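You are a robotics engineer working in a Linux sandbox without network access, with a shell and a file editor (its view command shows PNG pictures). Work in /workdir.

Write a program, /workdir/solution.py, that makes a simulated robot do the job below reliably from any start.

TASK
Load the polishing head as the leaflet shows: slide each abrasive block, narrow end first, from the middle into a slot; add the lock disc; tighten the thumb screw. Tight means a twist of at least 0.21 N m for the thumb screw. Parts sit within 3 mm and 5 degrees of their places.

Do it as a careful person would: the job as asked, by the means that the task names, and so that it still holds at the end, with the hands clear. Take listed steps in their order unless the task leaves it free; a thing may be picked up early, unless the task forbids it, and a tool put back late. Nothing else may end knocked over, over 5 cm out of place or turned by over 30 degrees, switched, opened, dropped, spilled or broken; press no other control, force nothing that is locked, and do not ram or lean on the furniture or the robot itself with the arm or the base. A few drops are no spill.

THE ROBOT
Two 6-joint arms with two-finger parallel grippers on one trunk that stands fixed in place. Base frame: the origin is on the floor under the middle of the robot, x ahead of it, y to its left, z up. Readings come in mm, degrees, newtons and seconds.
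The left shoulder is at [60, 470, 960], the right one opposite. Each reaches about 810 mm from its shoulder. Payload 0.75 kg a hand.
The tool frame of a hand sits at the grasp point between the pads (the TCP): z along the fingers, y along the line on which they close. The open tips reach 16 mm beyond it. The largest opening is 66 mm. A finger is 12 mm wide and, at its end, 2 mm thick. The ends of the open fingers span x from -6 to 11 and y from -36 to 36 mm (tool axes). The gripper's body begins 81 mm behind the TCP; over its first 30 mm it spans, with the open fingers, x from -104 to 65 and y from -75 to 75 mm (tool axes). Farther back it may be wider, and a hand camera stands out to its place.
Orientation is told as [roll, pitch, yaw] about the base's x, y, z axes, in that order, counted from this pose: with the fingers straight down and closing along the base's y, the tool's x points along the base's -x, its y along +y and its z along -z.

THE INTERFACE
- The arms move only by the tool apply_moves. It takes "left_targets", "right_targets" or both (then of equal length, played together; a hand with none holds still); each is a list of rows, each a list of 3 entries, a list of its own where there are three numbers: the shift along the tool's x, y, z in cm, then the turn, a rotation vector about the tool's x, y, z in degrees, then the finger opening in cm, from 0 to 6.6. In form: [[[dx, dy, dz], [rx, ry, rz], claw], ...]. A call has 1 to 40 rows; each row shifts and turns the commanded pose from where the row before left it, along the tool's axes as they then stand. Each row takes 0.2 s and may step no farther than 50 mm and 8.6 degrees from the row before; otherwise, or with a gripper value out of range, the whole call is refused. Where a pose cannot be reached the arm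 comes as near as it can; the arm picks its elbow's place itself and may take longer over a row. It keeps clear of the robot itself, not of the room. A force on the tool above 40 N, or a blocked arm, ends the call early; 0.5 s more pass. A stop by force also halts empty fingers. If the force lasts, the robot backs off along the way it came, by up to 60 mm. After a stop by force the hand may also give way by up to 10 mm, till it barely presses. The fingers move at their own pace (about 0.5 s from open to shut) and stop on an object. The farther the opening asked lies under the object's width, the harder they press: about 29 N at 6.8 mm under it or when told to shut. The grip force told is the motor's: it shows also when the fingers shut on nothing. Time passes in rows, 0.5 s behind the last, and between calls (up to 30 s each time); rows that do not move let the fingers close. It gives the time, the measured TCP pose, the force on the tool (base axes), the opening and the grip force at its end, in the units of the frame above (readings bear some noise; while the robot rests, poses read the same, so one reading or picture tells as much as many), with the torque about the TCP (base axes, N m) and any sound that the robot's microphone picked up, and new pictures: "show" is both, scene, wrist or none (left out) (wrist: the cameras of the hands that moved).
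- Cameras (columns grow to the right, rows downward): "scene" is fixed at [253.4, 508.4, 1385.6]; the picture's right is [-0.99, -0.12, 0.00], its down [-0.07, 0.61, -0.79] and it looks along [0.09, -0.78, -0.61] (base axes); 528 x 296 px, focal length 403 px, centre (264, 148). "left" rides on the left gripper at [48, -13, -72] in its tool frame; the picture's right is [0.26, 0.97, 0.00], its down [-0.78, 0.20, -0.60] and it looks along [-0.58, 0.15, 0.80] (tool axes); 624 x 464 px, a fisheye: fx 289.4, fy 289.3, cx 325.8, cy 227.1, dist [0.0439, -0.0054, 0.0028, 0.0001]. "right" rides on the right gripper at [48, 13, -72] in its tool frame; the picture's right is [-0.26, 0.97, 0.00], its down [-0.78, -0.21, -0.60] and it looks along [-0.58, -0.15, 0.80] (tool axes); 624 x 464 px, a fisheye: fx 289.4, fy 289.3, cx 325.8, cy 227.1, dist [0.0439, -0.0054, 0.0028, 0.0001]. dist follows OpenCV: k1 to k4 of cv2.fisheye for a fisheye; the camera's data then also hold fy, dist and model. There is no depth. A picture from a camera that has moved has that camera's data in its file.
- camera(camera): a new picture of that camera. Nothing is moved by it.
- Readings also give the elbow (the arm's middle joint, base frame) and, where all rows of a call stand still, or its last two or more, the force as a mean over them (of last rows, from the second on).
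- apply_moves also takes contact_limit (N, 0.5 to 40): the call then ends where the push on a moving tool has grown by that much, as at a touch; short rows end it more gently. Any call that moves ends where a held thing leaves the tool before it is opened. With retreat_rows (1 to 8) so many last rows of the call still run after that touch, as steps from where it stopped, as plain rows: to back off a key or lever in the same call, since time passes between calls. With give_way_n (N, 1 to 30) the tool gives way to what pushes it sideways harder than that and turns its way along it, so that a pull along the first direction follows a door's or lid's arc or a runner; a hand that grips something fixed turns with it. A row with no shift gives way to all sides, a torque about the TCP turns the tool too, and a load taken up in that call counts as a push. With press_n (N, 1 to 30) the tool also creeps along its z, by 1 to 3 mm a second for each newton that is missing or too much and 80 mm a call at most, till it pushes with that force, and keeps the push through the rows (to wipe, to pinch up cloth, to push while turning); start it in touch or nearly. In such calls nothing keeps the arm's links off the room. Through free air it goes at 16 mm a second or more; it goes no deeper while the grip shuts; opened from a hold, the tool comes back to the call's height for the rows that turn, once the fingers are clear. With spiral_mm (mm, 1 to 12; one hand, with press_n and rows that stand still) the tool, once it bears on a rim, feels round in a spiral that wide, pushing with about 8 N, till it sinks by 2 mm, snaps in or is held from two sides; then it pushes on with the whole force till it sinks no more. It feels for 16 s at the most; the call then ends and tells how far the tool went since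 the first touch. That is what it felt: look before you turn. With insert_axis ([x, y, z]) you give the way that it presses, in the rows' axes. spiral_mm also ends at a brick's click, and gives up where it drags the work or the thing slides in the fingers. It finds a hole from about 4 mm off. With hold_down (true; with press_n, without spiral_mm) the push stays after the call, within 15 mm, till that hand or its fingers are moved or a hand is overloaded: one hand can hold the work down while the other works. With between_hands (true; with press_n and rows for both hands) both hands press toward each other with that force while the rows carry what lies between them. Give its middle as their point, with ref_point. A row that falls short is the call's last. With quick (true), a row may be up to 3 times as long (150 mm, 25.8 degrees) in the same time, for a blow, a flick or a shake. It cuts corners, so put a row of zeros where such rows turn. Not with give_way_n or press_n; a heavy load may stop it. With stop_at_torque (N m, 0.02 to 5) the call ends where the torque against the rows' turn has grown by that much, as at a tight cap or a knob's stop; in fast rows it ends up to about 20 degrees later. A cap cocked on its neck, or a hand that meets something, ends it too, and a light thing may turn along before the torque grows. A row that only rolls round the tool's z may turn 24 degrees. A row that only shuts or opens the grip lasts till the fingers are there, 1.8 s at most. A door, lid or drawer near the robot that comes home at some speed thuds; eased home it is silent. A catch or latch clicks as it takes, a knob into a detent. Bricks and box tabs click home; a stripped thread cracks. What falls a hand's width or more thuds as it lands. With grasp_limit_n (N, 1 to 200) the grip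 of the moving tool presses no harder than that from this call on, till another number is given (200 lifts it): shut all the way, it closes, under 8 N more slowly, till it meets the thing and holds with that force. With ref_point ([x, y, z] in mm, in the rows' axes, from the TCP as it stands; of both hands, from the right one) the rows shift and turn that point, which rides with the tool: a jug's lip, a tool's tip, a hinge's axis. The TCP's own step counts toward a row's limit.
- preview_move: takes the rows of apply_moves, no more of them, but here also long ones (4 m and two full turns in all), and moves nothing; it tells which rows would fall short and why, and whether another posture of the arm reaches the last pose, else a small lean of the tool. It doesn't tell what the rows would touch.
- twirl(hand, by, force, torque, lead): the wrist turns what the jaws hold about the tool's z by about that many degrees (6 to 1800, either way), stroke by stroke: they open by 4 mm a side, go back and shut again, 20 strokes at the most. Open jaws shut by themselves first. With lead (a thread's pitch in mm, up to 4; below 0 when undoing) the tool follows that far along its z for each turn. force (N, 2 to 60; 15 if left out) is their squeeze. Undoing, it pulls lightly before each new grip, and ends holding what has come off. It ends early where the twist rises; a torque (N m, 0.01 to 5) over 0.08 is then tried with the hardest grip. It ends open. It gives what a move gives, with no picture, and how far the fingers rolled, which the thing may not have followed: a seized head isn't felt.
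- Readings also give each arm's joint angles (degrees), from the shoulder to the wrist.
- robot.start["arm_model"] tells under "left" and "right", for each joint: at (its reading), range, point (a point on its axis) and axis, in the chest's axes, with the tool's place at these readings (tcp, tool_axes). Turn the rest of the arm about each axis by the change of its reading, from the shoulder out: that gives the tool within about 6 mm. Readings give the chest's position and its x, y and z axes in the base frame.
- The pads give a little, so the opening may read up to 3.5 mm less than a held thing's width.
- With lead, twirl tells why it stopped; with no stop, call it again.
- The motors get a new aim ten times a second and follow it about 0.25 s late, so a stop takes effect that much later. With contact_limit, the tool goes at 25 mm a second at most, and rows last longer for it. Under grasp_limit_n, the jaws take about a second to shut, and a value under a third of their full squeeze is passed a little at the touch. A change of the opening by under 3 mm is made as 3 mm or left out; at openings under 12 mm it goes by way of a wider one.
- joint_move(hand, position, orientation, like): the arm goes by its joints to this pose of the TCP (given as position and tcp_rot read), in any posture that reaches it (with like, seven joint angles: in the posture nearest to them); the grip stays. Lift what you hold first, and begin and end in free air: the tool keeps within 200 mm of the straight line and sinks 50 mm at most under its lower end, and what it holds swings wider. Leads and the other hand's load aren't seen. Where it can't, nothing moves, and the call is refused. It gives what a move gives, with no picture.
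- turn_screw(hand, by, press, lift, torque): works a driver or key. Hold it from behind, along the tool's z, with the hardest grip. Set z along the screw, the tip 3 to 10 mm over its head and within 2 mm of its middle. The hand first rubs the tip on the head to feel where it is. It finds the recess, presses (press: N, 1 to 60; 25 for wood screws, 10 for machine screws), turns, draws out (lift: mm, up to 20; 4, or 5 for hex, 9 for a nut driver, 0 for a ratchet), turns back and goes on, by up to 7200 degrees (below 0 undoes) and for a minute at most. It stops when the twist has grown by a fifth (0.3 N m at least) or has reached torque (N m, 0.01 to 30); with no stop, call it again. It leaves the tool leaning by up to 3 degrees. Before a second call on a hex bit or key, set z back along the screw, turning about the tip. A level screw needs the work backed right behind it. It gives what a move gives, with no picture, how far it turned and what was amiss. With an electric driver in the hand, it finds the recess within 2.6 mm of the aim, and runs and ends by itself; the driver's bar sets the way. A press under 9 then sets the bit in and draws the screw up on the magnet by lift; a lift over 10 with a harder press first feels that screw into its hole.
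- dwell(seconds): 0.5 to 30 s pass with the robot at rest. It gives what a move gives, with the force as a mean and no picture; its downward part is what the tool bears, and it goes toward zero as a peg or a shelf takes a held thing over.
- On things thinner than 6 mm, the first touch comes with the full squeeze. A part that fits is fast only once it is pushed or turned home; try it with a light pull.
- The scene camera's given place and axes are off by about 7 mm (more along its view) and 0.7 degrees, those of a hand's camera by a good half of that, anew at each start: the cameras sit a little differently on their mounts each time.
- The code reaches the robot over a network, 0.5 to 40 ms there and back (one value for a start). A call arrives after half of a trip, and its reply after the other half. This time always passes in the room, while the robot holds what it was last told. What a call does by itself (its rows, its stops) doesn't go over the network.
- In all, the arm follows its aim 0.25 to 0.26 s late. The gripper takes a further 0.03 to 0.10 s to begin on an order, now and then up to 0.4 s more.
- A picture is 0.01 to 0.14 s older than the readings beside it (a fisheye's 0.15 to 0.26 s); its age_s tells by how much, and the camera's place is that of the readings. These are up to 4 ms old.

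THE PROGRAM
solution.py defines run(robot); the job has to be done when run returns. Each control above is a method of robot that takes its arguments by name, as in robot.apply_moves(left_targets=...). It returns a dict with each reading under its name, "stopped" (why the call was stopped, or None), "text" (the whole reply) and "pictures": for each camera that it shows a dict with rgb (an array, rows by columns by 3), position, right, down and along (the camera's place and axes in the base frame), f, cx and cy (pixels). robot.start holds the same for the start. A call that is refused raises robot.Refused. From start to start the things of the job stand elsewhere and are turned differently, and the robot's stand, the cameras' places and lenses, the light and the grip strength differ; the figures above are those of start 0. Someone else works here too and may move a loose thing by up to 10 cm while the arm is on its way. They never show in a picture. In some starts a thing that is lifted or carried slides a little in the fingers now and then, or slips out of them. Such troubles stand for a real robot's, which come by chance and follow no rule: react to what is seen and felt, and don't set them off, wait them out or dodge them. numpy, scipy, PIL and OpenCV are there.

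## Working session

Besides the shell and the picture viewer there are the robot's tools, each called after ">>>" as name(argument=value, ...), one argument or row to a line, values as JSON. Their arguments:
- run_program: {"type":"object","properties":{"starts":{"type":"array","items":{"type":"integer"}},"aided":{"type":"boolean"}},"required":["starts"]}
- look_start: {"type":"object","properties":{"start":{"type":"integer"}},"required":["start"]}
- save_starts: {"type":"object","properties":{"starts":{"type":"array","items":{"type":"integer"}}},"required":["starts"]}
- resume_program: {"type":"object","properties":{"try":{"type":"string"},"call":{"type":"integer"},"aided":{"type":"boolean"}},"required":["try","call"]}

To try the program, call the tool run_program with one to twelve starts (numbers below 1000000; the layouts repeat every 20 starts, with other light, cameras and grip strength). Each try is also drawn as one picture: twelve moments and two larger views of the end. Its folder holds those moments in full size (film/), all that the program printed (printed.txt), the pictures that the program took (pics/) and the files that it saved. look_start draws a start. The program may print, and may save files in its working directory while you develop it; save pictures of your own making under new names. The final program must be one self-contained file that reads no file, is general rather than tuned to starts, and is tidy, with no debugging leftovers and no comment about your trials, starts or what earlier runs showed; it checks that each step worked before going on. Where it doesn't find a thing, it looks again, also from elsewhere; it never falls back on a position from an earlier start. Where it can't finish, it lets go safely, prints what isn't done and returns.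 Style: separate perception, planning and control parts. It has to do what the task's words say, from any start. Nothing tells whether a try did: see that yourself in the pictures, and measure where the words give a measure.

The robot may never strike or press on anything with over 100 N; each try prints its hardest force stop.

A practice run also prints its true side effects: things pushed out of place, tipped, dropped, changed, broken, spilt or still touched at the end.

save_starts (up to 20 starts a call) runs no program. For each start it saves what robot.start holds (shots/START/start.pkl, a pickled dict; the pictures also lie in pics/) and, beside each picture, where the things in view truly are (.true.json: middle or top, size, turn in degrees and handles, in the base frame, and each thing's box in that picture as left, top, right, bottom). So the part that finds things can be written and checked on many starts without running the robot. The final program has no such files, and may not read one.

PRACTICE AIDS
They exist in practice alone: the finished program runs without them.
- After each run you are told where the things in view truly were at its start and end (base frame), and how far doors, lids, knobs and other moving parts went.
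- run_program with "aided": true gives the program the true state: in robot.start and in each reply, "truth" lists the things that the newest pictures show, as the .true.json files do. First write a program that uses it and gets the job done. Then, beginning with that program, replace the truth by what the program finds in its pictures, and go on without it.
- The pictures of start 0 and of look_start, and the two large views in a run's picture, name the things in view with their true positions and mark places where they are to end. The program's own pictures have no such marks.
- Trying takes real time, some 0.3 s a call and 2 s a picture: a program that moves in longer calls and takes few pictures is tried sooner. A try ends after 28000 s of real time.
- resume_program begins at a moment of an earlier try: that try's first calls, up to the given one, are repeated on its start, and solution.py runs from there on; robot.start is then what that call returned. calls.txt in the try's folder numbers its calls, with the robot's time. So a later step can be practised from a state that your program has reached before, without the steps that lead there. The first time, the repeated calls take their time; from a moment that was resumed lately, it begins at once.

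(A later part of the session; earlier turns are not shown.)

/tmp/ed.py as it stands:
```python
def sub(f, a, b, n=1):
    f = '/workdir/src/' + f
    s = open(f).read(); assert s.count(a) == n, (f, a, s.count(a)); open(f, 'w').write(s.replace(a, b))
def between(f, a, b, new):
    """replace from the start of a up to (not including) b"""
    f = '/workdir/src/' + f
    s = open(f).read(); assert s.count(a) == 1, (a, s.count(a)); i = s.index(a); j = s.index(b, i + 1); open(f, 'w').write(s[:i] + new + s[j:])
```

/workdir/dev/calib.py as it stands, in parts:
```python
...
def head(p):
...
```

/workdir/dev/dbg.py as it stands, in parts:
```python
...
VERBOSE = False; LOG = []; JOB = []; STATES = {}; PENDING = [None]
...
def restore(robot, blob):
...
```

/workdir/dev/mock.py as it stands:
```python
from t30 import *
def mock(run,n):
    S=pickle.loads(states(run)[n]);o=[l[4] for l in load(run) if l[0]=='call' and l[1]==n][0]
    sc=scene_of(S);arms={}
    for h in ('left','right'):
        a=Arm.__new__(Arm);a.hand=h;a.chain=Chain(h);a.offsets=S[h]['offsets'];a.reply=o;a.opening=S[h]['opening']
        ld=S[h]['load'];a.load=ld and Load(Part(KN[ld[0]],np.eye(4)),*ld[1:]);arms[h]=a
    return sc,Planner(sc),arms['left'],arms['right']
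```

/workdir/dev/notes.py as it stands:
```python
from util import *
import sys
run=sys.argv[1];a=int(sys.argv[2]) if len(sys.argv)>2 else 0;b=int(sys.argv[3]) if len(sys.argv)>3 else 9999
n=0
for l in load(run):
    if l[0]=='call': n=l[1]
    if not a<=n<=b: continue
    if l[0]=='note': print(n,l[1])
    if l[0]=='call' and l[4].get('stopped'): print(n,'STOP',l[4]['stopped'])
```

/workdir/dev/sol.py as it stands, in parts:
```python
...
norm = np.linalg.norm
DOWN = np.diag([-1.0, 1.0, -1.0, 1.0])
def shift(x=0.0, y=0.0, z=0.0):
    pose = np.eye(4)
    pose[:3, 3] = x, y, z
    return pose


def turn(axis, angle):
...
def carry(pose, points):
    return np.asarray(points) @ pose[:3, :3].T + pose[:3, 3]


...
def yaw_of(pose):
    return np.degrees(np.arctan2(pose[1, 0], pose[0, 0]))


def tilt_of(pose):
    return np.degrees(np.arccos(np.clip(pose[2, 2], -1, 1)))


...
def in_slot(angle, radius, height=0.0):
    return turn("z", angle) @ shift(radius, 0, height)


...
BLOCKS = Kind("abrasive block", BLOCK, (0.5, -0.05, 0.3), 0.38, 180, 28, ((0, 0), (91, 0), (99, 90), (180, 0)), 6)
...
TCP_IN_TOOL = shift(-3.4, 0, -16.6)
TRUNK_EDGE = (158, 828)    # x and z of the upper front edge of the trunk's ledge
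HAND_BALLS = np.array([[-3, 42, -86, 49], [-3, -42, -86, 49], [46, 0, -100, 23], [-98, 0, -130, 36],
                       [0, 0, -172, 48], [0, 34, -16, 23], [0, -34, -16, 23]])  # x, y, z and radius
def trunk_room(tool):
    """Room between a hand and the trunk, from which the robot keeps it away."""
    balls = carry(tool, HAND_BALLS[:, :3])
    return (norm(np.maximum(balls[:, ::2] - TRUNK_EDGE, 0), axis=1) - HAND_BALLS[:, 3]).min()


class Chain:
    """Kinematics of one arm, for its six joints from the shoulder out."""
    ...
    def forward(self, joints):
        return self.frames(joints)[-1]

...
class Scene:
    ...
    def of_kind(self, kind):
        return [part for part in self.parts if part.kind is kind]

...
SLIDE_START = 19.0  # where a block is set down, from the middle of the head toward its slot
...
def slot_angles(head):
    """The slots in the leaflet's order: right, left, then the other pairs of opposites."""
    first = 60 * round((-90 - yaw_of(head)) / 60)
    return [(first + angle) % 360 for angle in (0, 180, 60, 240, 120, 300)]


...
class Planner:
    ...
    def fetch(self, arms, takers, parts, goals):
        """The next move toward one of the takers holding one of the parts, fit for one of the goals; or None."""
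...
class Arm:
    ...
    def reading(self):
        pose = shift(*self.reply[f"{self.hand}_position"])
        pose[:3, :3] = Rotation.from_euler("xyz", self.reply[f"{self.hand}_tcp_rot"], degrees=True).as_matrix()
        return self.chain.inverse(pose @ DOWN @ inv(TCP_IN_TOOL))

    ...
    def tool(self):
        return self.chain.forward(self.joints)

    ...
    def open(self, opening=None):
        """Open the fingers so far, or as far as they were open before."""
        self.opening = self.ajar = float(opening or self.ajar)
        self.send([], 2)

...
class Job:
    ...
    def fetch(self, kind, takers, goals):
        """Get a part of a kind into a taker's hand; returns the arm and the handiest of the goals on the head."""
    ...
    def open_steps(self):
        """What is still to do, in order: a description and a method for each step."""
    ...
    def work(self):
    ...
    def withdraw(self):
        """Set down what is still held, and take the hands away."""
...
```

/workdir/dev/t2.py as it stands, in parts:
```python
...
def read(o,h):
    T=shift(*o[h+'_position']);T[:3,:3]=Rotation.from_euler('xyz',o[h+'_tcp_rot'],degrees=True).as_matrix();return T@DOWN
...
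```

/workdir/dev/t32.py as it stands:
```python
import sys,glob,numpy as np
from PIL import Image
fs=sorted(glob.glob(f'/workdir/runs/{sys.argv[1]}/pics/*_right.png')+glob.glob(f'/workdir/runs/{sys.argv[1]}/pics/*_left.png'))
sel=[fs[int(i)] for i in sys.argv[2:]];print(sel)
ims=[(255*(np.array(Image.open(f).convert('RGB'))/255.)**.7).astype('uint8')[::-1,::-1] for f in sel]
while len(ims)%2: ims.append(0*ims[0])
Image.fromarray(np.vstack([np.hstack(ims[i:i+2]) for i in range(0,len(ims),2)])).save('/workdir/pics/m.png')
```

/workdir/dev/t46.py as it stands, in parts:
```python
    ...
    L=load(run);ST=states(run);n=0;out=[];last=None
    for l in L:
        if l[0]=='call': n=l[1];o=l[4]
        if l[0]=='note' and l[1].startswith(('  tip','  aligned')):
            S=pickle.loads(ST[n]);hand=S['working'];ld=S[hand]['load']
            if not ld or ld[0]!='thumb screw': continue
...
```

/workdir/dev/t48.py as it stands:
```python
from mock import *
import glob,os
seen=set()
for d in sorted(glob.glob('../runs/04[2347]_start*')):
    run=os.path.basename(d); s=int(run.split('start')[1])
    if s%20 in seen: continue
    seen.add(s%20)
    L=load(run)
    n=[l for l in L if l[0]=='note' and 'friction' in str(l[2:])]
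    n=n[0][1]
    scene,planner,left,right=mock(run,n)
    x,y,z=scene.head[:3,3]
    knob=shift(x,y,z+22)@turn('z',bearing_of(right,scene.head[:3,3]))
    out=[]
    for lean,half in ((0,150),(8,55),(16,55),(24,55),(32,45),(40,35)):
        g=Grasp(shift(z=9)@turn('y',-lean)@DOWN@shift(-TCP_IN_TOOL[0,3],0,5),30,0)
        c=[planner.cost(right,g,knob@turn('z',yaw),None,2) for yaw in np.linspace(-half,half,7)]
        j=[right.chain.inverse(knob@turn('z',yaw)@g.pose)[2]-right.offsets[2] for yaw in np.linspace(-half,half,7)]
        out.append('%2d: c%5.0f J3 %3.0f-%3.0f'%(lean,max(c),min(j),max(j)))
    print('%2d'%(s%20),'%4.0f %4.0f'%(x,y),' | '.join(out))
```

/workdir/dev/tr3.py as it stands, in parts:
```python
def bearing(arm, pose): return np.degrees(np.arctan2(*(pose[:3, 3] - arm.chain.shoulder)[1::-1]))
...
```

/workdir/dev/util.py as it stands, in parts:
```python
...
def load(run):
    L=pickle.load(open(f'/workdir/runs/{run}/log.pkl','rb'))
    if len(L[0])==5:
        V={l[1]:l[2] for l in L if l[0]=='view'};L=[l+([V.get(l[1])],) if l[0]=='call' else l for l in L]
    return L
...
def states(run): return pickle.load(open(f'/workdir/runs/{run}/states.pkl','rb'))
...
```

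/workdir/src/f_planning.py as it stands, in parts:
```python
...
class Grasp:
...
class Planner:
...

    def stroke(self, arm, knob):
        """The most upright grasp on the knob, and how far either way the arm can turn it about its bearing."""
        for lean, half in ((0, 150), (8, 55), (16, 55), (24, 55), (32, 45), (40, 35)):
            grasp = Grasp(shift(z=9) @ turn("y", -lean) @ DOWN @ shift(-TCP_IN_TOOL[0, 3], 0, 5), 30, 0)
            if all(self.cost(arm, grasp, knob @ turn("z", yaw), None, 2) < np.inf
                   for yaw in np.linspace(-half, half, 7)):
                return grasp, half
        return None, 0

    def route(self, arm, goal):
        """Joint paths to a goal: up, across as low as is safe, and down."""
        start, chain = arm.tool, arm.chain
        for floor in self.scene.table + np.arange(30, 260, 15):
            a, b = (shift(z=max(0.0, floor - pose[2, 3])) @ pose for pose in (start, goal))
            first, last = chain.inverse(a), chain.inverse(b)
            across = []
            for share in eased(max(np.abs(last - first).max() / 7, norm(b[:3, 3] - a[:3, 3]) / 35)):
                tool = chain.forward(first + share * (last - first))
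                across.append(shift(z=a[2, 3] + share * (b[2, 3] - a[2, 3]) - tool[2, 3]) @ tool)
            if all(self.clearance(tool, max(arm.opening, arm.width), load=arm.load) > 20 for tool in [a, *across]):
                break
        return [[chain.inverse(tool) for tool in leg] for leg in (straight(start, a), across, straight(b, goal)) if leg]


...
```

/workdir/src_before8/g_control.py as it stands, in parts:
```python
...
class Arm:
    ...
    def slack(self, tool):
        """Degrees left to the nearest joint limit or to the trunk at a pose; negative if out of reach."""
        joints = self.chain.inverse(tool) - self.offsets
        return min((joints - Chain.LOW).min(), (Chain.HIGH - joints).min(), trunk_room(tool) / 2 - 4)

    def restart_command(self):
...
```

```bash
cd /workdir/dev; export OMP_NUM_THREADS=1; python - <<'E'
import re
s=open('t48.py').read()
s=s.replace("""    n=[l for l in L if l[0]=='note' and 'friction' in str(l[2:])]
    n=n[0][1]
""","""    for l in L:
        if l[0]=='call': n=l[1]
        if l[0]=='note' and 'friction' in l[1]: break
""")
open('t48.py','w').write(s)
E
python t48.py
cat > t49.py <<'E'
from util import *
import glob,os,collections,sys
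D=collections.defaultdict(list)
for d in sorted(glob.glob('../runs/%s_start*'%sys.argv[1])):
    run=os.path.basename(d)
    for l in load(run):
        if l[0]=='check': D[l[2],l[3]].append((l[4],l[5],l[6],run,l[1]))
for k,v in D.items():
    ok=[x for x in v if x[2]];bad=[x for x in v if not x[2]]
    sc=np.array([x[0] for x in ok]);ct=np.array([x[1] for x in ok])
    print(k,len(ok),'ok; score pct',np.percentile(sc,[0,2,10,50]).round(2),'count',np.percentile(ct,[0,2,10,50]).round(0),'bad',[(round(x[0],2),x[1],x[3][9:],x[4]) for x in bad][:14])
E
python t49.py 047
```

```text
18  529 -160  0: c    0 J3  54- 54 |  8: c    4 J3  62- 67 | 16: c    8 J3  68- 78 | 24: c   17 J3  73- 87 | 32: c   31 J3  83- 95 | 40: c  inf J3  93-101
19  527 -163  0: c    0 J3  56- 56 |  8: c    4 J3  63- 69 | 16: c    8 J3  70- 79 | 24: c   17 J3  75- 88 | 32: c   31 J3  84- 96 | 40: c  inf J3  94-103
 0  476 -213  0: c    0 J3  83- 83 |  8: c    4 J3  88- 92 | 16: c    8 J3  92-100 | 24: c   18 J3  96-108 | 32: c  inf J3 104-114 | 40: c  inf J3 112-120
 1  480 -110  0: c    0 J3  59- 59 |  8: c    4 J3  66- 71 | 16: c    8 J3  72- 81 | 24: c   17 J3  77- 90 | 32: c   30 J3  86- 98 | 40: c  inf J3  96-104
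 8  480 -110  0: c    0 J3  59- 59 |  8: c    4 J3  66- 71 | 16: c    8 J3  72- 82 | 24: c   17 J3  77- 90 | 32: c   29 J3  87- 98 | 40: c  inf J3  96-104
 9  483 -158  0: c    0 J3  70- 70 |  8: c    4 J3  76- 81 | 16: c    8 J3  81- 90 | 24: c   18 J3  86- 98 | 32: c   30 J3  94-105 | 40: c  inf J3 103-111
10  573 -119  0: c  inf J3  11- 11 |  8: c  inf J3  11- 35 | 16: c   33 J3  37- 54 | 24: c   20 J3  47- 67 | 32: c   28 J3  62- 77 | 40: c  inf J3  75- 85
11  417 -216  0: c    0 J3  98- 98 |  8: c    4 J3 102-106 | 16: c    8 J3 106-113 | 24: c  inf J3 109-120 | 32: c  inf J3 116-126 | 40: c  inf J3 124-131
12  477 -104  0: c    0 J3  58- 58 |  8: c    4 J3  66- 71 | 16: c    8 J3  72- 81 | 24: c   16 J3  77- 90 | 32: c   28 J3  86- 98 | 40: c  inf J3  96-104
13  528 -168  0: c    0 J3  57- 57 |  8: c    4 J3  64- 69 | 16: c    8 J3  70- 80 | 24: c   18 J3  75- 89 | 32: c   33 J3  85- 96 | 40: c  inf J3  94-103
14  531 -128  0: c   11 J3  42- 42 |  8: c    4 J3  52- 58 | 16: c    8 J3  59- 70 | 24: c   18 J3  65- 80 | 32: c   30 J3  76- 89 | 40: c  inf J3  87- 96
17  430 -113  0: c    0 J3  75- 75 |  8: c    4 J3  80- 84 | 16: c    8 J3  85- 93 | 24: c   17 J3  89-101 | 32: c  inf J3  98-108 | 40: c  inf J3 106-114
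 2  520 -163  0: c    0 J3  59- 59 |  8: c    4 J3  66- 71 | 16: c    8 J3  72- 81 | 24: c   17 J3  77- 90 | 32: c  inf J3  86- 98 | 40: c  inf J3  96-104
 3  477 -211  0: c    0 J3  83- 83 |  8: c    4 J3  88- 92 | 16: c    8 J3  93-100 | 24: c   19 J3  96-108 | 32: c  inf J3 104-114 | 40: c  inf J3 112-120
 4  422 -109  0: c    0 J3  76- 76 |  8: c    4 J3  82- 86 | 16: c    8 J3  86- 94 | 24: c   19 J3  91-102 | 32: c  inf J3  99-109 | 40: c  inf J3 107-115
 5  533 -107  0: c  inf J3  30- 30 |  8: c   11 J3  44- 52 | 16: c    8 J3  53- 65 | 24: c   18 J3  60- 76 | 32: c   28 J3  72- 85 | 40: c  inf J3  83- 92
 6  421 -161  0: c    0 J3  87- 87 |  8: c    4 J3  92- 96 | 16: c    8 J3  96-104 | 24: c   17 J3 100-111 | 32: c  inf J3 108-118 | 40: c  inf J3 115-123
 7  525 -164  0: c    0 J3  57- 57 |  8: c    4 J3  65- 70 | 16: c    8 J3  71- 80 | 24: c   18 J3  76- 89 | 32: c   32 J3  85- 97 | 40: c  inf J3  95-104
15  525 -163  0: c    0 J3  57- 57 |  8: c    4 J3  64- 69 | 16: c    8 J3  70- 80 | 24: c   17 J3  75- 89 | 32: c   30 J3  85- 97 | 40: c  inf J3  95-103
16  523 -162  0: c    0 J3  57- 57 |  8: c    4 J3  64- 70 | 16: c    8 J3  71- 80 | 24: c   19 J3  76- 89 | 32: c   34 J3  85- 97 | 40: c  inf J3  95-103
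('find_head', 'head') 132 ok; score pct [0.61 0.63 0.66 0.72] count [299. 395. 404. 426.] bad []
('take', 'abrasive block') 176 ok; score pct [0.45 0.5  0.54 0.69] count [170. 211. 218. 244.] bad [(0.11, 239, '51', 123)]
('locate', 'abrasive block') 216 ok; score pct [0.54 0.61 0.66 0.74] count [143. 161. 176. 213.] bad [(0.4, 220, '150', 298)]
('take', 'lock disc') 38 ok; score pct [0.65 0.67 0.73 0.84] count [272. 279. 289. 318.] bad []
('locate', 'lock disc') 12 ok; score pct [0.7  0.71 0.74 0.78] count [275. 278. 287. 296.] bad []
('take', 'screw holder') 8 ok; score pct [0.42 0.43 0.47 0.59] count [224. 225. 231. 254.] bad []
('take', 'thumb screw') 25 ok; score pct [0.51 0.52 0.55 0.7 ] count [160. 161. 165. 193.] bad []
('see_mounted', 'lock disc') 38 ok; score pct [0.67 0.67 0.71 0.81] count [193. 215. 233. 257.] bad []
('locate', 'thumb screw') 12 ok; score pct [0.4  0.42 0.49 0.63] count [181. 182. 184. 195.] bad []
('see_mounted', 'thumb screw') 94 ok; score pct [0.47 0.51 0.56 0.66] count [135. 143. 161. 183.] bad []
```

```bash
cd /workdir/dev; export OMP_NUM_THREADS=1; cat > t50.py <<'E'
from mock import *
import glob,os
for d in sorted(glob.glob('../runs/0[34]?_start*')):
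    run=os.path.basename(d)
    p=open(d+'/printed.txt').read() if os.path.exists(d+'/printed.txt') else ''
    if "robot's body" not in p: continue
    ST=states(run)
    for l in load(run):
        if l[0]=='call' and "robot's body" in l[4]['text']:
            n=l[1]
            hand='right' if 'right hand out of reach' in l[4]['text'] else 'left'
            try: sc,pl,le,ri=mock(run,n)
            except Exception as e: continue
            a=ri if hand=='right' else le
            raw=a.chain.forward(a.reading)
            balls=carry(raw,HAND_BALLS[:,:3]);room=norm(np.maximum(balls[:,::2]-TRUNK_EDGE,0),axis=1)-HAND_BALLS[:,3]
            print(run,n,hand,'true',a.tool[:3,3].round(),'raw',raw[:3,3].round(),'room true %.1f raw %.1f'%(trunk_room(a.tool),trunk_room(raw)),room.argmin(),a.reading.round(),[x[x.find('short'):] for x in l[4]['text'].splitlines() if 'body' in x])
E
python t50.py
```

```text
034_start3 35 right true [ 354. -231.  796.] raw [ 354. -238.  796.] room true 1.1 raw 1.2 3 [ 56.  17. 138. -92.  31. -39.] ['short by 6.0 mm and 3.0 degrees)']
034_start3 36 right true [ 353. -232.  795.] raw [ 353. -239.  795.] room true 0.4 raw 0.5 3 [ 56.  17. 138. -91.  31. -39.] ['short by 11.0 mm and 4.0 degrees)']
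034_start3 39 right true [ 352. -235.  794.] raw [ 351. -241.  794.] room true -0.7 raw -0.6 3 [ 56.  17. 138. -90.  32. -39.] ['short by 4.0 mm and 1.0 degrees)']
034_start3 40 right true [ 346. -255.  797.] raw [ 344. -261.  797.] room true 1.1 raw 1.1 3 [ 54.  13. 139. -78.  29. -56.] ['short by 6.0 mm and 1.0 degrees)']
034_start3 41 right true [ 337. -262.  796.] raw [ 336. -268.  796.] room true -1.9 raw -1.7 3 [ 54.  12. 140. -72.  30. -62.] ['short by 3.0 mm and 0.0 degrees)']
034_start3 42 right true [ 321. -275.  797.] raw [ 320. -281.  797.] room true -4.3 raw -3.6 3 [ 52.   8. 145. -75.  25. -63.] ['short by 24.0 mm and 2.0 degrees)']
034_start3 44 right true [ 232. -342.  762.] raw [ 230. -346.  763.] room true -2.9 raw -3.5 1 [ 53.   5. 156. -49.  22. -85.] ['short by 30.0 mm and 6.0 degrees)']
034_start3 45 right true [ 231. -343.  762.] raw [ 228. -348.  762.] room true -4.5 raw -5.2 1 [ 54.   5. 156. -48.  22. -85.] ['short by 30.0 mm and 4.0 degrees)']
034_start3 46 right true [ 231. -343.  762.] raw [ 228. -348.  762.] room true -4.6 raw -5.3 1 [ 54.   5. 156. -49.  22. -85.] ['short by 34.0 mm and 5.0 degrees)']
034_start3 47 right true [ 230. -344.  762.] raw [ 228. -348.  762.] room true -4.7 raw -5.4 1 [ 54.   5. 156. -49.  22. -85.] ['short by 38.0 mm and 5.0 degrees)']
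034_start3 49 right true [ 230. -344.  762.] raw [ 228. -348.  762.] room true -4.7 raw -5.4 1 [ 53.   5. 156. -48.  22. -85.] ['short by 43.0 mm and 6.0 degrees)']
034_start3 50 right true [ 230. -344.  762.] raw [ 228. -348.  762.] room true -4.8 raw -5.5 1 [ 53.   5. 156. -48.  22. -85.] ['short by 32.0 mm and 2.0 degrees)']
034_start3 51 right true [ 230. -344.  762.] raw [ 228. -348.  762.] room true -5.1 raw -5.8 1 [ 53.   5. 156. -48.  22. -85.] ['short by 39.0 mm and 1.0 degrees)']
034_start3 52 right true [ 230. -344.  761.] raw [ 228. -348.  762.] room true -5.2 raw -5.9 1 [ 53.   5. 156. -49.  22. -85.] ['short by 27.0 mm and 8.0 degrees)']
034_start3 55 right true [ 230. -344.  761.] raw [ 227. -349.  762.] room true -5.4 raw -6.1 1 [ 54.   5. 156. -49.  22. -85.] ['short by 23.0 mm and 7.0 degrees)']
034_start3 56 right true [ 232. -340.  760.] raw [ 231. -345.  761.] room true -6.7 raw -5.5 3 [ 53.   5. 157. -55.  19. -79.] ['short by 5.0 mm and 3.0 degrees)']
034_start3 57 right true [ 233. -340.  760.] raw [ 231. -344.  760.] room true -7.8 raw -6.6 3 [ 53.   6. 157. -57.  19. -75.] ['short by 2.0 mm and 5.0 degrees)']
034_start3 58 right true [ 231. -341.  759.] raw [ 230. -346.  760.] room true -6.9 raw -5.7 3 [ 53.   6. 157. -55.  19. -79.] ['short by 3.0 mm and 6.0 degrees)']
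034_start3 59 right true [ 235. -341.  760.] raw [ 233. -345.  760.] room true -8.0 raw -6.9 3 [ 53.   6. 157. -58.  19. -76.] ['short by 9.0 mm and 3.0 degrees)']
034_start3 62 right true [ 234. -341.  760.] raw [ 233. -346.  760.] room true -8.1 raw -7.0 3 [ 53.   6. 157. -58.  19. -76.] ['short by 7.0 mm and 8.0 degrees)']
034_start3 63 right true [ 234. -341.  760.] raw [ 233. -346.  760.] room true -8.1 raw -7.0 3 [ 53.   6. 157. -58.  19. -76.] ['short by 37.0 mm and 5.0 degrees)']
034_start3 64 right true [ 225. -332.  757.] raw [ 223. -336.  757.] room true -7.7 raw -8.0 1 [ 52.   6. 157. -51.  16. -81.] ['short by 4.0 mm and 1.0 degrees)']
034_start3 65 right true [ 224. -332.  757.] raw [ 223. -336.  757.] room true -7.7 raw -8.0 1 [ 52.   6. 157. -51.  16. -81.] ['short by 14.0 mm and 8.0 degrees)']
034_start3 68 right true [ 225. -333.  757.] raw [ 223. -337.  757.] room true -7.7 raw -8.0 1 [ 52.   5. 157. -50.  16. -82.] ['short by 16.0 mm and 7.0 degrees)']
034_start3 69 right true [ 225. -333.  757.] raw [ 223. -337.  757.] room true -7.7 raw -8.0 1 [ 52.   5. 157. -50.  16. -82.] ['short by 33.0 mm and 6.0 degrees)']
034_start3 70 right true [ 225. -333.  757.] raw [ 223. -337.  757.] room true -7.7 raw -8.0 1 [ 52.   5. 157. -50.  16. -82.] ['short by 35.0 mm and 8.0 degrees)']
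034_start3 73 right true [ 308. -300.  820.] raw [ 305. -308.  820.] room true 14.2 raw 12.8 1 [  69.   18.  138.  -64.   60. -136.] ['short by 20.0 mm and 3.0 degrees)']
034_start3 74 right true [ 305. -302.  818.] raw [ 303. -310.  818.] room true 12.1 raw 10.7 1 [  69.   18.  138.  -63.   60. -138.] ['short by 16.0 mm and 6.0 degrees)']
034_start3 99 right true [ 335. -335.  844.] raw [ 333. -343.  846.] room true -0.8 raw 0.9 4 [  69.   34.  140.  -79.   84. -169.] ['short by 5.0 mm and 1.0 degrees)']
034_start3 105 right true [ 340. -294.  845.] raw [ 339. -303.  847.] room true -1.0 raw 0.9 4 [  72.   35.  134.  -80.   84. -174.] ['short by 13.0 mm and 1.0 degrees)']
034_start3 108 right true [ 297. -391.  858.] raw [ 294. -400.  860.] room true 7.4 raw 9.1 4 [  74.   29.  153.  -75.   81. -171.] ['short by 6.0 mm and 1.0 degrees)']
034_start3 110 right true [ 302. -368.  845.] raw [ 299. -376.  847.] room true -4.0 raw -2.2 4 [  75.   32.  149.  -75.   81. -170.] ['short by 9.0 mm and 1.0 degrees)']
034_start3 114 right true [ 295. -383.  858.] raw [ 293. -392.  860.] room true 6.5 raw 6.8 1 [  76.   28.  153.  -75.   81. -167.] ['short by 7.0 mm and 3.0 degrees)']
034_start3 116 right true [ 296. -366.  843.] raw [ 294. -375.  846.] room true -7.0 raw -5.2 4 [  77.   33.  150.  -76.   81. -173.] ['short by 28.0 mm and 8.0 degrees)']
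034_start3 117 right true [ 296. -366.  843.] raw [ 294. -375.  846.] room true -7.1 raw -5.3 4 [  77.   33.  150.  -76.   81. -173.] ['short by 7.0 mm and 1.0 degrees)']
034_start3 119 right true [ 296. -365.  842.] raw [ 294. -374.  845.] room true -7.7 raw -5.9 4 [  77.   33.  150.  -76.   81. -174.] ['short by 6.0 mm and 7.0 degrees)']
034_start3 133 right true [ 302. -352.  852.] raw [ 300. -361.  854.] room true -0.9 raw 0.8 4 [  77.   31.  149.  -77.   83. -164.] ['short by 8.0 mm and 8.0 degrees)']
034_start3 134 right true [ 302. -351.  852.] raw [ 301. -360.  854.] room true -1.0 raw 0.7 4 [  77.   31.  148.  -77.   83. -164.] ['short by 25.0 mm and 5.0 degrees)']
034_start3 142 right true [ 306. -352.  856.] raw [ 304. -361.  857.] room true 10.3 raw 9.9 1 [  75.   25.  150.  -78.   79. -156.] ['short by 3.0 mm and 8.0 degrees)']
034_start3 143 right true [ 306. -352.  856.] raw [ 304. -361.  857.] room true 10.4 raw 9.9 1 [  75.   25.  150.  -78.   79. -156.] ['short by 16.0 mm and 4.0 degrees)']
047_start57 212 right true [248. 130. 746.] raw [240. 132. 745.] room true 10.0 raw 1.3 1 [ 70.  62.  46.  11.  60. 134.] ['short by 5.0 mm and 1.0 degrees)']
047_start57 213 right true [248. 130. 745.] raw [240. 132. 745.] room true 9.9 raw 1.2 1 [ 70.  62.  46.  11.  60. 134.] ['short by 4.0 mm and 0.0 degrees)']
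047_start57 214 right true [248. 129. 744.] raw [239. 131. 744.] room true 9.6 raw 1.0 1 [ 70.  62.  46.  11.  60. 134.] ['short by 6.0 mm and 0.0 degrees)']
047_start57 215 right true [248. 129. 744.] raw [239. 131. 743.] room true 9.5 raw 0.9 1 [ 70.  62.  46.  11.  60. 134.] ['short by 6.0 mm and 0.0 degrees)']
047_start57 216 right true [248. 129. 744.] raw [239. 131. 743.] room true 9.4 raw 0.8 1 [ 70.  62.  46.  11.  59. 134.] ['short by 6.0 mm and 0.0 degrees)']
047_start57 217 right true [249. 130. 743.] raw [240. 132. 742.] room true 10.0 raw 1.4 1 [ 70.  62.  46.  10.  59. 134.] ['short by 5.0 mm and 0.0 degrees)']
047_start57 218 right true [249. 130. 743.] raw [240. 132. 742.] room true 10.0 raw 1.4 1 [ 70.  62.  46.  11.  59. 134.] ['short by 5.0 mm and 0.0 degrees)']
047_start57 219 right true [249. 130. 743.] raw [240. 132. 742.] room true 9.9 raw 1.3 1 [ 70.  62.  46.  11.  59. 134.] ['short by 5.0 mm and 0.0 degrees)']
047_start57 220 right true [249. 130. 743.] raw [240. 132. 742.] room true 9.9 raw 1.3 1 [ 70.  62.  46.  11.  59. 134.] ['short by 5.0 mm and 0.0 degrees)']
047_start57 229 right true [249. 131. 745.] raw [240. 133. 744.] room true 13.8 raw 4.9 1 [ 68.  58.  57.  19.  48. 126.] ['short by 9.0 mm and 0.0 degrees)']
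047_start57 230 right true [248. 129. 742.] raw [238. 131. 741.] room true 12.8 raw 3.9 1 [ 68.  58.  57.  20.  48. 125.] ['short by 6.0 mm and 0.0 degrees)']
047_start57 236 right true [249. 131. 736.] raw [240. 133. 735.] room true 13.7 raw 4.8 1 [ 68.  59.  57.  20.  47. 125.] ['short by 7.0 mm and 0.0 degrees)']
```

```bash
cd /tmp; cat > e1.py <<'E'
from ed import *
sub('g_control.py','''        return min((joints - Chain.LOW).min(), (Chain.HIGH - joints).min(), trunk_room(tool) / 2 - 4)
''','''        room = trunk_room(self.chain.forward(joints))
        return min((joints - Chain.LOW).min(), (Chain.HIGH - joints).min(), room / 2 - 4)
''')
between('f_planning.py','    def stroke(self, arm, knob):','    def route(self, arm, goal):','''    def stroke(self, arm, knob):
        """The handiest grasp on the knob, and how far either way the arm can turn it about its bearing."""
        best = (np.inf, None, 0)
        for lean, half in ((0, 150), (8, 55), (16, 55), (24, 55), (32, 45), (40, 35)):
            grasp = Grasp(shift(z=9) @ turn("y", -lean) @ DOWN @ shift(-TCP_IN_TOOL[0, 3], 0, 5), 30, 0)
            cost = max(self.cost(arm, grasp, knob @ turn("z", yaw), None, 2) for yaw in np.linspace(-half, half, 7))
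            best = min(best, (cost - half / 10, grasp, half), key=lambda option: option[0])
        return best[1:]

''')
E
cat ed.py; cp -r /workdir/src /workdir/src_before9; python e1.py; cd /workdir; grep -n "def stroke" -A14 src/f_planning.py; cat dev/util.py | head -20; cat dev/build.sh dev/resume.sh; cat dev/tr_screw.py dev/tr_go.py
```

```text
def sub(f, a, b, n=1):
    f = '/workdir/src/' + f
    s = open(f).read(); assert s.count(a) == n, (f, a, s.count(a)); open(f, 'w').write(s.replace(a, b))
def between(f, a, b, new):
    """replace from the start of a up to (not including) b"""
    f = '/workdir/src/' + f
    s = open(f).read(); assert s.count(a) == 1, (a, s.count(a)); i = s.index(a); j = s.index(b, i + 1); open(f, 'w').write(s[:i] + new + s[j:])
246:    def stroke(self, arm, knob):
247-        """The handiest grasp on the knob, and how far either way the arm can turn it about its bearing."""
248-        best = (np.inf, None, 0)
249-        for lean, half in ((0, 150), (8, 55), (16, 55), (24, 55), (32, 45), (40, 35)):
250-            grasp = Grasp(shift(z=9) @ turn("y", -lean) @ DOWN @ shift(-TCP_IN_TOOL[0, 3], 0, 5), 30, 0)
251-            cost = max(self.cost(arm, grasp, knob @ turn("z", yaw), None, 2) for yaw in np.linspace(-half, half, 7))
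252-            best = min(best, (cost - half / 10, grasp, half), key=lambda option: option[0])
253-        return best[1:]
254-
255-    def route(self, arm, goal):
256-        """Joint paths to a goal: up, across as low as is safe, and down."""
257-        start, chain = arm.tool, arm.chain
258-        for floor in self.scene.table + np.arange(30, 260, 15):
259-            a, b = (shift(z=max(0.0, floor - pose[2, 3])) @ pose for pose in (start, goal))
260-            first, last = chain.inverse(a), chain.inverse(b)
from sol import *
import pickle,json,time
from PIL import Image
np.set_printoptions(suppress=True,linewidth=200,precision=2)
import glob,functools,os
@functools.cache
def load(run):
    L=pickle.load(open(f'/workdir/runs/{run}/log.pkl','rb'))
    if len(L[0])==5:
        V={l[1]:l[2] for l in L if l[0]=='view'};L=[l+([V.get(l[1])],) if l[0]=='call' else l for l in L]
    return L
@functools.cache
def files(run,hand):
    fs=sorted(glob.glob(f'/workdir/runs/{run}/pics/*_{hand}.png'),key=lambda f:int(os.path.basename(f).split('_')[0]))
    ns=[0]+[l[1] for l in load(run) if l[0]=='call' and hand in l[5]]
    if len(fs)<len(ns): fs=fs[:1]+fs
    return dict(zip(ns,fs[:1]+fs[len(fs)-len(ns)+1:]))
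def pic(run,n,hand):
    F=files(run,hand);f=F[max(k for k in F if k<=n)]
    d=dict(f=289.4,fy=289.3,cx=325.8,cy=227.1,dist=[0.0439,-0.0054,0.0028,0.0001]);d['rgb']=np.array(Image.open(f).convert('RGB'));return d
#!/bin/bash
# usage: build.sh [extra files appended for development]
cd /workdir; cat src/[a-z]_*.py > dev/sol.py; cat dev/sol.py "$@" > solution.py
#!/bin/bash
# usage: resume.sh RUN CALL trialfile
cd /workdir; python - "$1" "$2" > dev/state.py <<'P'
import pickle,sys
print('STATE =',repr(pickle.load(open(f'/workdir/runs/{sys.argv[1]}/states.pkl','rb'))[int(sys.argv[2])]))
P
dev/build.sh dev/dbg.py dev/state.py "$3"
def trial(robot):
    global VERBOSE
    job = restore(robot, STATE); VERBOSE = True
    job.add_screw()
def trial(robot):
    job = restore(robot, STATE)
    job.work(); job.withdraw()
    for description, _ in job.open_steps(): print("Not done:", description)
```

```bash
cd /workdir; export OMP_NUM_THREADS=1; dev/build.sh dev/dbg.py; cd dev; cat > t51.py <<'E'
from mock import *
sc,pl,le,ri=mock('047_start57',205)
ang=next(a for a in slot_angles(sc.head) if a not in sc.filled)
t=time.time()
plan=pl.fetch((le,ri),[ri],sc.of_kind(BLOCKS),[sc.head@in_slot(ang,SLIDE_START)])
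print(time.time()-t,plan.arm.hand,plan.part.pose[:3,3],yaw_of(plan.grasp.pose@DOWN),tilt_of(plan.grasp.pose@DOWN),plan.grasp.width,plan.spot)
print([p.pose[:2,3] for p in sc.of_kind(BLOCKS)])
b=min(sc.of_kind(BLOCKS),key=lambda p:p.pose[0,3])
plan=pl.fetch((le,ri),[ri],[b],[sc.head@in_slot(ang,SLIDE_START)])
print(time.time()-t,plan.arm.hand,plan.part.pose[:3,3],yaw_of(plan.grasp.pose@DOWN),tilt_of(plan.grasp.pose@DOWN),plan.grasp.width,plan.spot)
# how near the trunk can a block be taken at all, for each yaw
for y in (130,-250):
  for x in (250,235,220,205,190):
    out=[]
    for yaw in range(0,360,45):
        b.pose=shift(x,y,sc.table)@turn('z',yaw);sc.parts=[b]
        plan=pl.fetch((le,ri),[ri],[b],[sc.head@in_slot(ang,SLIDE_START)])
        out.append('-' if plan is None else plan.arm.hand[0]+str(int(plan.grasp.width))+('s' if plan.spot is not None else ''))
    print(x,y,out)
E
python t51.py; python notes.py 047_start150 480 560 | cut -c1-150; python notes.py 044_start65 | grep -n "screw \[\|friction" 
```

```text
0.401059627532959 left [248.6  127.61 719.15] 0.0 24.000000000000004 22 [[  0.67  -0.75   0.   242.  ]
 [  0.75   0.67   0.   -48.75]
 [  0.     0.     1.   717.03]
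 [  0.     0.     0.     1.  ]]
[array([248.6 , 127.61])]
0.6932394504547119 left [248.6  127.61 719.15] 0.0 24.000000000000004 22 [[  0.67  -0.75   0.   242.  ]
 [  0.75   0.67   0.   -48.75]
 [  0.     0.     1.   717.03]
 [  0.     0.     0.     1.  ]]
250 130 ['l22s', 'l22s', 'l42s', 'l22s', 'l22s', 'l22s', 'l42s', 'l22s']
235 130 ['l22s', 'l22s', 'l42s', 'l22s', 'l22s', 'l22s', 'l42s', 'l22s']
220 130 ['l22s', 'l42s', 'l42s', 'l22s', 'l22s', 'l42s', 'l42s', 'l22s']
205 130 ['l22s', '-', 'l42s', '-', 'l22s', '-', 'l42s', '-']
190 130 ['-', '-', '-', '-', '-', '-', '-', '-']
250 -250 ['r22', 'r22', 'r42', 'r22', 'r22', 'r22', 'r42', 'r22']
235 -250 ['r22', 'r22', 'r42', 'r22', 'r22', 'r22', 'r42', 'r22']
220 -250 ['r22', 'r42s', 'r42', 'r22s', 'r22', 'r42s', 'r42', 'r22']
205 -250 ['r22', '-', 'r42s', '-', 'r22s', '-', 'r42s', '-']
190 -250 ['-', '-', '-', '-', '-', '-', '-', '-']
488   stroke [ 0.    0.04 -0.01  0.04  0.02  0.08] 30.2
491   knob [-0.03 -1.02 23.45]
505   stroke [0.   0.   0.07 0.04 0.03 0.09] 30.6
508   knob [ 0.01 -1.   23.  ]
522   stroke [ 0.   -0.01  0.06  0.01  0.06  0.1 ] 31.0
525   knob [ 0.06 -1.09 23.07]
536   stroke [ 0.    0.03 -0.01  0.02  0.04  0.03] 30.2
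539   knob [ 0.09 -1.02 22.44]
546   stroke [0.   0.05 0.03 0.07 0.1  0.07] 30.6
549   knob [-0.01 -0.95 21.96]
119:350 take right thumb screw [356.64   7.99 749.49] 16 lead 0.0 spin 40 lean 20 False
130:376   screw [-0.88 -0.9   1.59  0.11  0.23  0.22]
131:386   friction [0.14 0.12 0.14 0.11 0.1  0.11 0.15 0.07]
```

```bash
cd /workdir/dev; export OMP_NUM_THREADS=1; python notes.py 047_start150 | grep "  screw \[\|friction"; cat > tr_tight.py <<'E'
def trial(robot):
    global VERBOSE
    job = restore(robot, STATE); VERBOSE = True
    job.work(); job.withdraw()
    for description, _ in job.open_steps(): print("Not done:", description)
E
python - <<'E'
from mock import *
ST=states('047_start150')
for n in range(420,470):
    S=pickle.loads(ST[n])
    if len(S['mounted'])==2: print(n,S['working']);break
ST=states('044_start65')
for n in range(360,470):
    S=pickle.loads(ST[n])
    if len(S['mounted'])==2: print(n,S['working']);break
E
```

```text
433   screw [-1.15 -0.75  0.4  -0.14 -0.    0.04]
443   friction [0.04 0.06 0.09 0.12 0.07 0.08 0.05 0.06]
646   friction [0.11 0.08 0.08 0.07 0.09 0.08 0.07 0.08]
433 right
376 right
```

```bash
cd /workdir; dev/resume.sh 047_start150 433 dev/tr_tight.py; wc -l solution.py
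```

```text
2004 solution.py
```

>>> resume_program(
  try="047_start150",
  call=433,
)

```text
start 150: the program ran to its end; ended at 1327 s after 242 calls; force stops 0; side effects: none; picture: runs/048_start150/film.png
truly, at the start (base frame, mm): abrasive block middle [438.0, 180.0, 740.0], turned -106.0 degrees; abrasive block middle [405.0, 25.0, 740.0], turned -96.0 degrees; abrasive block middle [389.0, -70.0, 740.0], turned -89.0 degrees; abrasive block middle [422.0, -136.0, 740.0], turned -98.0 degrees; abrasive block middle [509.0, -260.0, 740.0], turned 159.0 degrees; abrasive block middle [647.0, -276.0, 740.0], turned 130.0 degrees; lock disc middle [515.0, 56.0, 729.0], turned -166.0 degrees; thumb screw middle [547.0, 195.0, 744.0], turned -108.0 degrees; polishing head middle [575.0, -110.0, 746.0], turned -90.0 degrees; screw holder middle [547.0, 195.0, 734.0], turned -105.0 degrees
truly, at the end (base frame, mm): abrasive block middle [633.0, -77.0, 784.0], turned 30.0 degrees; abrasive block middle [633.0, -143.0, 784.0], turned -30.0 degrees; abrasive block middle [575.0, -177.0, 784.0], turned -90.0 degrees; abrasive block middle [576.0, -44.0, 784.0], turned 90.0 degrees; abrasive block middle [517.0, -77.0, 784.0], turned 150.0 degrees; abrasive block middle [518.0, -144.0, 784.0], turned -150.0 degrees; lock disc middle [574.0, -111.0, 773.0], turned -135.0 degrees; thumb screw middle [575.0, -110.0, 779.0], turned 162.0 degrees; broken stone strip middle [633.0, 478.0, 724.0], turned -28.0 degrees
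10   friction [0.05 0.05 0.05 0.06 0.05 0.14 0.08 0.07]
12   knob [-0.34 -1.58 25.51]
15   knob [ 0.08 -1.19 24.64]
23   stroke [ 0.   -0.02 -0.   -0.02  0.01  0.05] 31.0
26   knob [ 0.03 -1.25 24.09]
38   stroke [ 0.    0.04 -0.03 -0.02 -0.01  0.04] 30.6
41   knob [ 0.15 -1.2  23.8 ]
50   stroke [ 0.   -0.    0.01 -0.01 -0.    0.02] 30.2
53   knob [ 0.   -1.08 23.34]
61   stroke [ 0.   -0.04  0.05 -0.01  0.    0.04] 31.0
64   knob [ 0.04 -1.16 22.89]
72   stroke [ 0.   -0.07 -0.06  0.06  0.01  0.1 ] 30.6
75   knob [ 0.01 -1.04 22.39]
82   stroke [ 0.    0.01 -0.06  0.06  0.04 -0.01] 30.2
85   knob [ 0.1  -1.22 22.14]
91   stroke [ 0.    0.03 -0.01  0.03  0.02 -0.01] 31.0
94   knob [ 0.01 -1.19 21.74]
101   stroke [ 0.    0.   -0.04 -0.06 -0.01 -0.05] 30.6
104   knob [ 0.17 -1.46 21.51]
112   stroke [ 0.   -0.03 -0.07 -0.03  0.04  0.04] 29.9
115   knob [ 0.16 -1.49 21.29]
127   stroke [ 0.   -0.01 -0.03 -0.05  0.03 -0.06] 30.2
130   knob [ 0.07 -1.36 20.66]
139   stroke [ 0.   -0.04  0.08 -0.09 -0.01  0.09] 31.0
142   knob [ 0.09 -1.15 20.1 ]
156   stroke [ 0.   -0.06  0.01 -0.02 -0.07 -0.03] 30.2
159   knob [ 0.12 -1.39 19.89]
167   stroke [ 0.   -0.02 -0.01 -0.01  0.03  0.03] 30.2
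170   knob [ 0.12 -1.49 19.53]
212   stroke [0.   0.07 0.16 0.19 0.11 0.18 0.29 0.3  0.21 0.15 0.18 0.26 0.32 0.11] 29.2
215   knob [-1.93 -0.35 20.53]
215 take left screw holder [398.13  -1.52 717.29] 74 lead 0.0 spin 0 lean 0 False
220   seen True [-2.21  0.5  -0.23 -0.14  0.59  0.01] 0.0
223   seen True [ 0.33  0.21  0.03  0.08 -0.07 -0.  ] 0.0
229   shut 49.3 [ 0.63 -0.32  0.51 -0.1  -0.02 -0.05]
233   held [-0.53 -0.25  0.14 -0.11  0.2   0.23] 0.7 248 49.3
234   down [-0.65 -1.48 -0.11  0.31  0.17  0.09]
calls 242 robot time 1327.2 cpu 7
```

```bash
cd /workdir/dev; export OMP_NUM_THREADS=1; for s in 41 42 43 44 46 48 51 52 55 56 57; do echo -n "$s: "; python notes.py 047_start$s | grep "stroke\|knob" | tail -2 | tr '\n' ' ' | cut -c1-220; echo; done; python t32.py 047_start52 -1 -8; cd ..; dev/resume.sh 044_start65 376 dev/tr_tight.py
```

```text
41: 509   stroke [ 0.    0.   -0.02  0.    0.04  0.02  0.01  0.05  0.01  0.01  0.05  0.28  0.33  0.29  0.24  0.17  0.14  0.2 ] 30.1 512   knob [ 0.28  0.34 20.91] 

42: 480   stroke [ 0.    0.06  0.02 -0.03  0.05  0.03  0.    0.09  0.06  0.05  0.18  0.27  0.4 ] 30.1 483   knob [-0.59  0.15 20.8 ] 

43: 409   stroke [ 0.    0.02 -0.01 -0.01  0.01 -0.03 -0.01  0.05  0.03  0.02  0.09  0.29  0.37] 30.0 412   knob [-0.25  0.16 21.22] 

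44: 426   stroke [ 0.    0.02  0.03 -0.01  0.05  0.01 -0.02  0.04 -0.    0.01  0.1   0.32  0.37] 30.4 429   knob [-0.45  0.44 20.81] 

46: 423   stroke [ 0.    0.04  0.1   0.06  0.11  0.   -0.03 -0.    0.05  0.08  0.12  0.11  0.16  0.25  0.35  0.35] 30.7 426   knob [-0.51  0.31 21.11] 

48: 454   stroke [0.   0.01 0.   0.03 0.02 0.02 0.05 0.   0.01 0.02 0.09 0.34 0.44] 30.5 457   knob [ 0.06  0.86 21.17] 

51: 489   stroke [ 0.    0.03 -0.01 -0.    0.01  0.04 -0.03  0.04  0.09  0.01  0.04  0.23  0.34  0.47] 30.4 492   knob [-0.26  0.38 20.74] 

52: 569   stroke [ 0.    0.02 -0.01  0.    0.01  0.    0.    0.06  0.05  0.06  0.    0.19  0.41] 30.1 572   knob [ 0.09  0.53 20.88] 

55: 493   stroke [0.   0.03 0.04 0.04 0.03 0.03 0.02 0.06 0.06 0.06 0.09 0.18 0.21 0.18 0.18 0.27 0.36] 30.2 496   knob [ 0.52  0.18 20.73] 

56: 562   stroke [ 0.    0.05  0.02  0.03  0.    0.04 -0.01  0.01  0.02  0.03  0.14  0.23  0.31  0.46] 30.6 565   knob [-0.26  0.5  20.72] 

57: 465   stroke [0.   0.03 0.03 0.06 0.04 0.02 0.01 0.06 0.03 0.04 0.16 0.23 0.26 0.45] 29.9 468   knob [-1.01 -0.02 21.2 ] 

['/workdir/runs/047_start52/pics/651_left.png', '/workdir/runs/047_start52/pics/559_right.png']
```

View /workdir/pics/m.png

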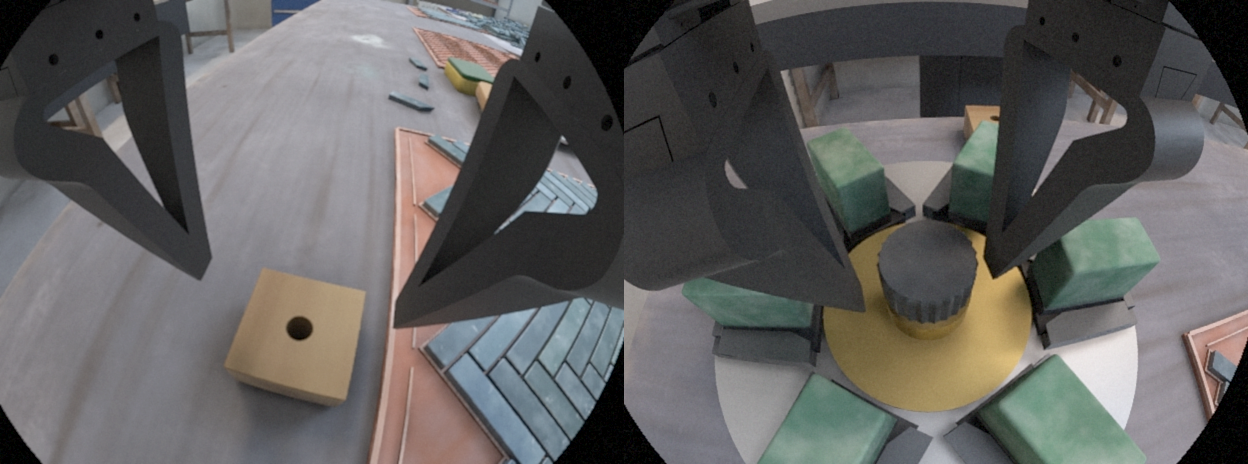

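>>> resume_program(
  try="044_start65",
  call=376,
)

```text
start 65: the program ran to its end; ended at 1231 s after 225 calls; force stops 0; side effects: none; picture: runs/049_start65/film.png
truly, at the start (base frame, mm): abrasive block middle [393.0, 186.0, 740.0], turned -69.0 degrees; abrasive block middle [360.0, 100.0, 740.0], turned 29.0 degrees; abrasive block middle [373.0, -9.0, 740.0], turned 3.0 degrees; abrasive block middle [330.0, -74.0, 740.0], turned -82.0 degrees; abrasive block middle [346.0, -269.0, 740.0], turned 156.0 degrees; abrasive block middle [364.0, -192.0, 740.0], turned -54.0 degrees; lock disc middle [462.0, 55.0, 729.0], turned -83.0 degrees; thumb screw middle [472.0, 181.0, 744.0], turned -78.0 degrees; screw holder middle [472.0, 181.0, 734.0], turned -75.0 degrees; polishing head middle [525.0, -110.0, 746.0], turned -90.0 degrees; laid stone strip middle [603.0, 102.0, 728.0], turned 44.0 degrees; laid stone strip middle [616.0, 154.0, 728.0], turned -46.0 degrees; laid stone strip middle [627.0, 101.0, 728.0], turned 44.0 degrees; laid stone strip middle [605.0, 207.0, 728.0], turned 44.0 degrees; laid stone strip middle [640.0, 153.0, 728.0], turned -46.0 degrees; laid stone strip middle [629.0, 206.0, 728.0], turned 44.0 degrees
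truly, at the end (base frame, mm): abrasive block middle [468.0, -144.0, 784.0], turned -151.0 degrees; abrasive block middle [583.0, -77.0, 784.0], turned 30.0 degrees; abrasive block middle [583.0, -143.0, 784.0], turned -30.0 degrees; abrasive block middle [525.0, -44.0, 784.0], turned 90.0 degrees; abrasive block middle [525.0, -176.0, 784.0], turned -90.0 degrees; abrasive block middle [467.0, -77.0, 784.0], turned 150.0 degrees; lock disc middle [526.0, -110.0, 773.0], turned -105.0 degrees; thumb screw middle [525.0, -110.0, 779.0], turned -175.0 degrees; screw holder middle [474.0, 181.0, 734.0], turned -75.0 degrees; laid stone strip middle [621.0, 364.0, 728.0], turned -46.0 degrees
10   friction [0.11 0.11 0.07 0.07 0.08 0.1  0.1  0.11]
12   knob [ 0.28 -0.83 24.89]
15   knob [ 0.61 -1.24 25.13]
29   stroke [ 0.    0.02 -0.08  0.   -0.04  0.  ] 29.9
32   knob [ 0.56 -1.19 24.47]
40   stroke [ 0.   -0.   -0.03 -0.   -0.02  0.08] 30.4
43   knob [ 0.57 -1.11 24.11]
51   stroke [ 0.   -0.05 -0.02 -0.02 -0.01  0.03] 31.0
54   knob [ 0.51 -1.19 23.63]
61   stroke [ 0.   -0.01 -0.04  0.07 -0.01 -0.02] 30.4
64   knob [ 0.61 -1.3  23.37]
72   stroke [ 0.    0.01 -0.01 -0.03 -0.02  0.01] 30.2
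75   knob [ 0.56 -1.15 22.96]
83   stroke [ 0.   -0.01 -0.03 -0.06 -0.04 -0.02] 30.7
86   knob [ 0.64 -1.19 22.48]
93   stroke [ 0.    0.01 -0.02 -0.06 -0.05  0.03] 31.0
96   knob [ 0.64 -1.31 22.3 ]
106   stroke [ 0.    0.03  0.03 -0.07  0.03  0.04] 30.4
109   knob [ 0.55 -1.12 21.77]
117   stroke [ 0.   -0.01 -0.04 -0.02 -0.07  0.06] 30.2
120   knob [ 0.55 -1.17 21.34]
131   stroke [ 0.    0.08 -0.04 -0.   -0.06  0.05] 30.7
134   knob [ 0.59 -1.19 20.97]
145   stroke [ 0.   -0.02 -0.04  0.01 -0.04  0.01] 30.7
148   knob [ 0.59 -1.28 20.66]
158   stroke [ 0.   -0.02 -0.03 -0.01  0.02  0.06] 30.2
161   knob [ 0.64 -1.44 20.4 ]
175   stroke [ 0.    0.   -0.   -0.03  0.04  0.23] 30.4
178   knob [ 0.48 -1.16 20.03]
199   stroke [0.   0.24 0.16 0.28 0.35] 29.9
202   knob [ 0.08 -1.02 20.4 ]
202 take left screw holder [356.02   7.43 720.09] 16 lead 0.0 spin 180 lean 0 False
207   seen True [ 0.65 -0.42  0.37 -0.03 -0.33  0.25] 0.0
210   seen True [0.06 0.04 0.06 0.03 0.23 0.1 ] 0.0
212   shut 49.0 [-0.    1.22 -0.24  0.21  0.06 -0.18]
216   held [ 0.74 -0.18 -0.08  0.04 -0.08 -0.12] 0.65 265 49.0
217   down [ 1.84  0.23 -0.06  0.02  0.25 -0.01]
calls 225 robot time 1230.9 cpu 8
```

```bash
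cd /workdir/dev; export OMP_NUM_THREADS=1; cat > t52.py <<'E'
from util import *
import glob,os,sys
out=[]
for d in sorted(glob.glob('../runs/04[2347]_start*')):
    run=os.path.basename(d);kind=None;lead=None;n=0;seq=[]
    for l in load(run):
        if l[0]=='call': n=l[1]
        if l[0]!='note': continue
        s=l[1]
        if s.startswith('take'): kind='abrasive' in s; seq=[float(s.split('lead ')[1].split()[0])]
        if s.startswith('  seen'): seq.append(float(s.split()[-1]))
        if s.startswith('  shut') and kind: out.append((seq[-1],seq,run,n))
out.sort()
print(len(out),np.percentile([o[0] for o in out],[0,1,5,25,50]))
for o in out[:14]: print(o)
E
python t52.py
```

```text
344 [0.06 0.23 0.34 0.59 0.83]
(0.06, [0.07, 0.09, 0.06], '047_start43', 143)
(0.17, [0.08, 0.17, 0.17], '044_start39', 168)
(0.21, [0.27, 0.31, 0.21], '044_start130', 309)
(0.23, [0.13, 0.17, 0.23], '047_start43', 110)
(0.24, [0.23, 0.27, 0.24], '047_start44', 202)
(0.27, [0.1, 0.22, 0.27], '044_start38', 42)
(0.28, [0.12, 0.2, 0.28], '044_start38', 108)
(0.3, [0.12, 0.23, 0.3], '047_start52', 223)
(0.3, [0.12, 0.27, 0.3], '043_start36', 175)
(0.3, [0.21, 0.34, 0.3], '042_start37', 108)
(0.31, [0.13, 0.28, 0.31], '042_start18', 273)
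(0.32, [0.09, 0.29, 0.32], '042_start28', 142)
(0.32, [0.14, 0.22, 0.32], '043_start49', 101)
(0.32, [0.27, 0.26, 0.32], '047_start52', 90)
```

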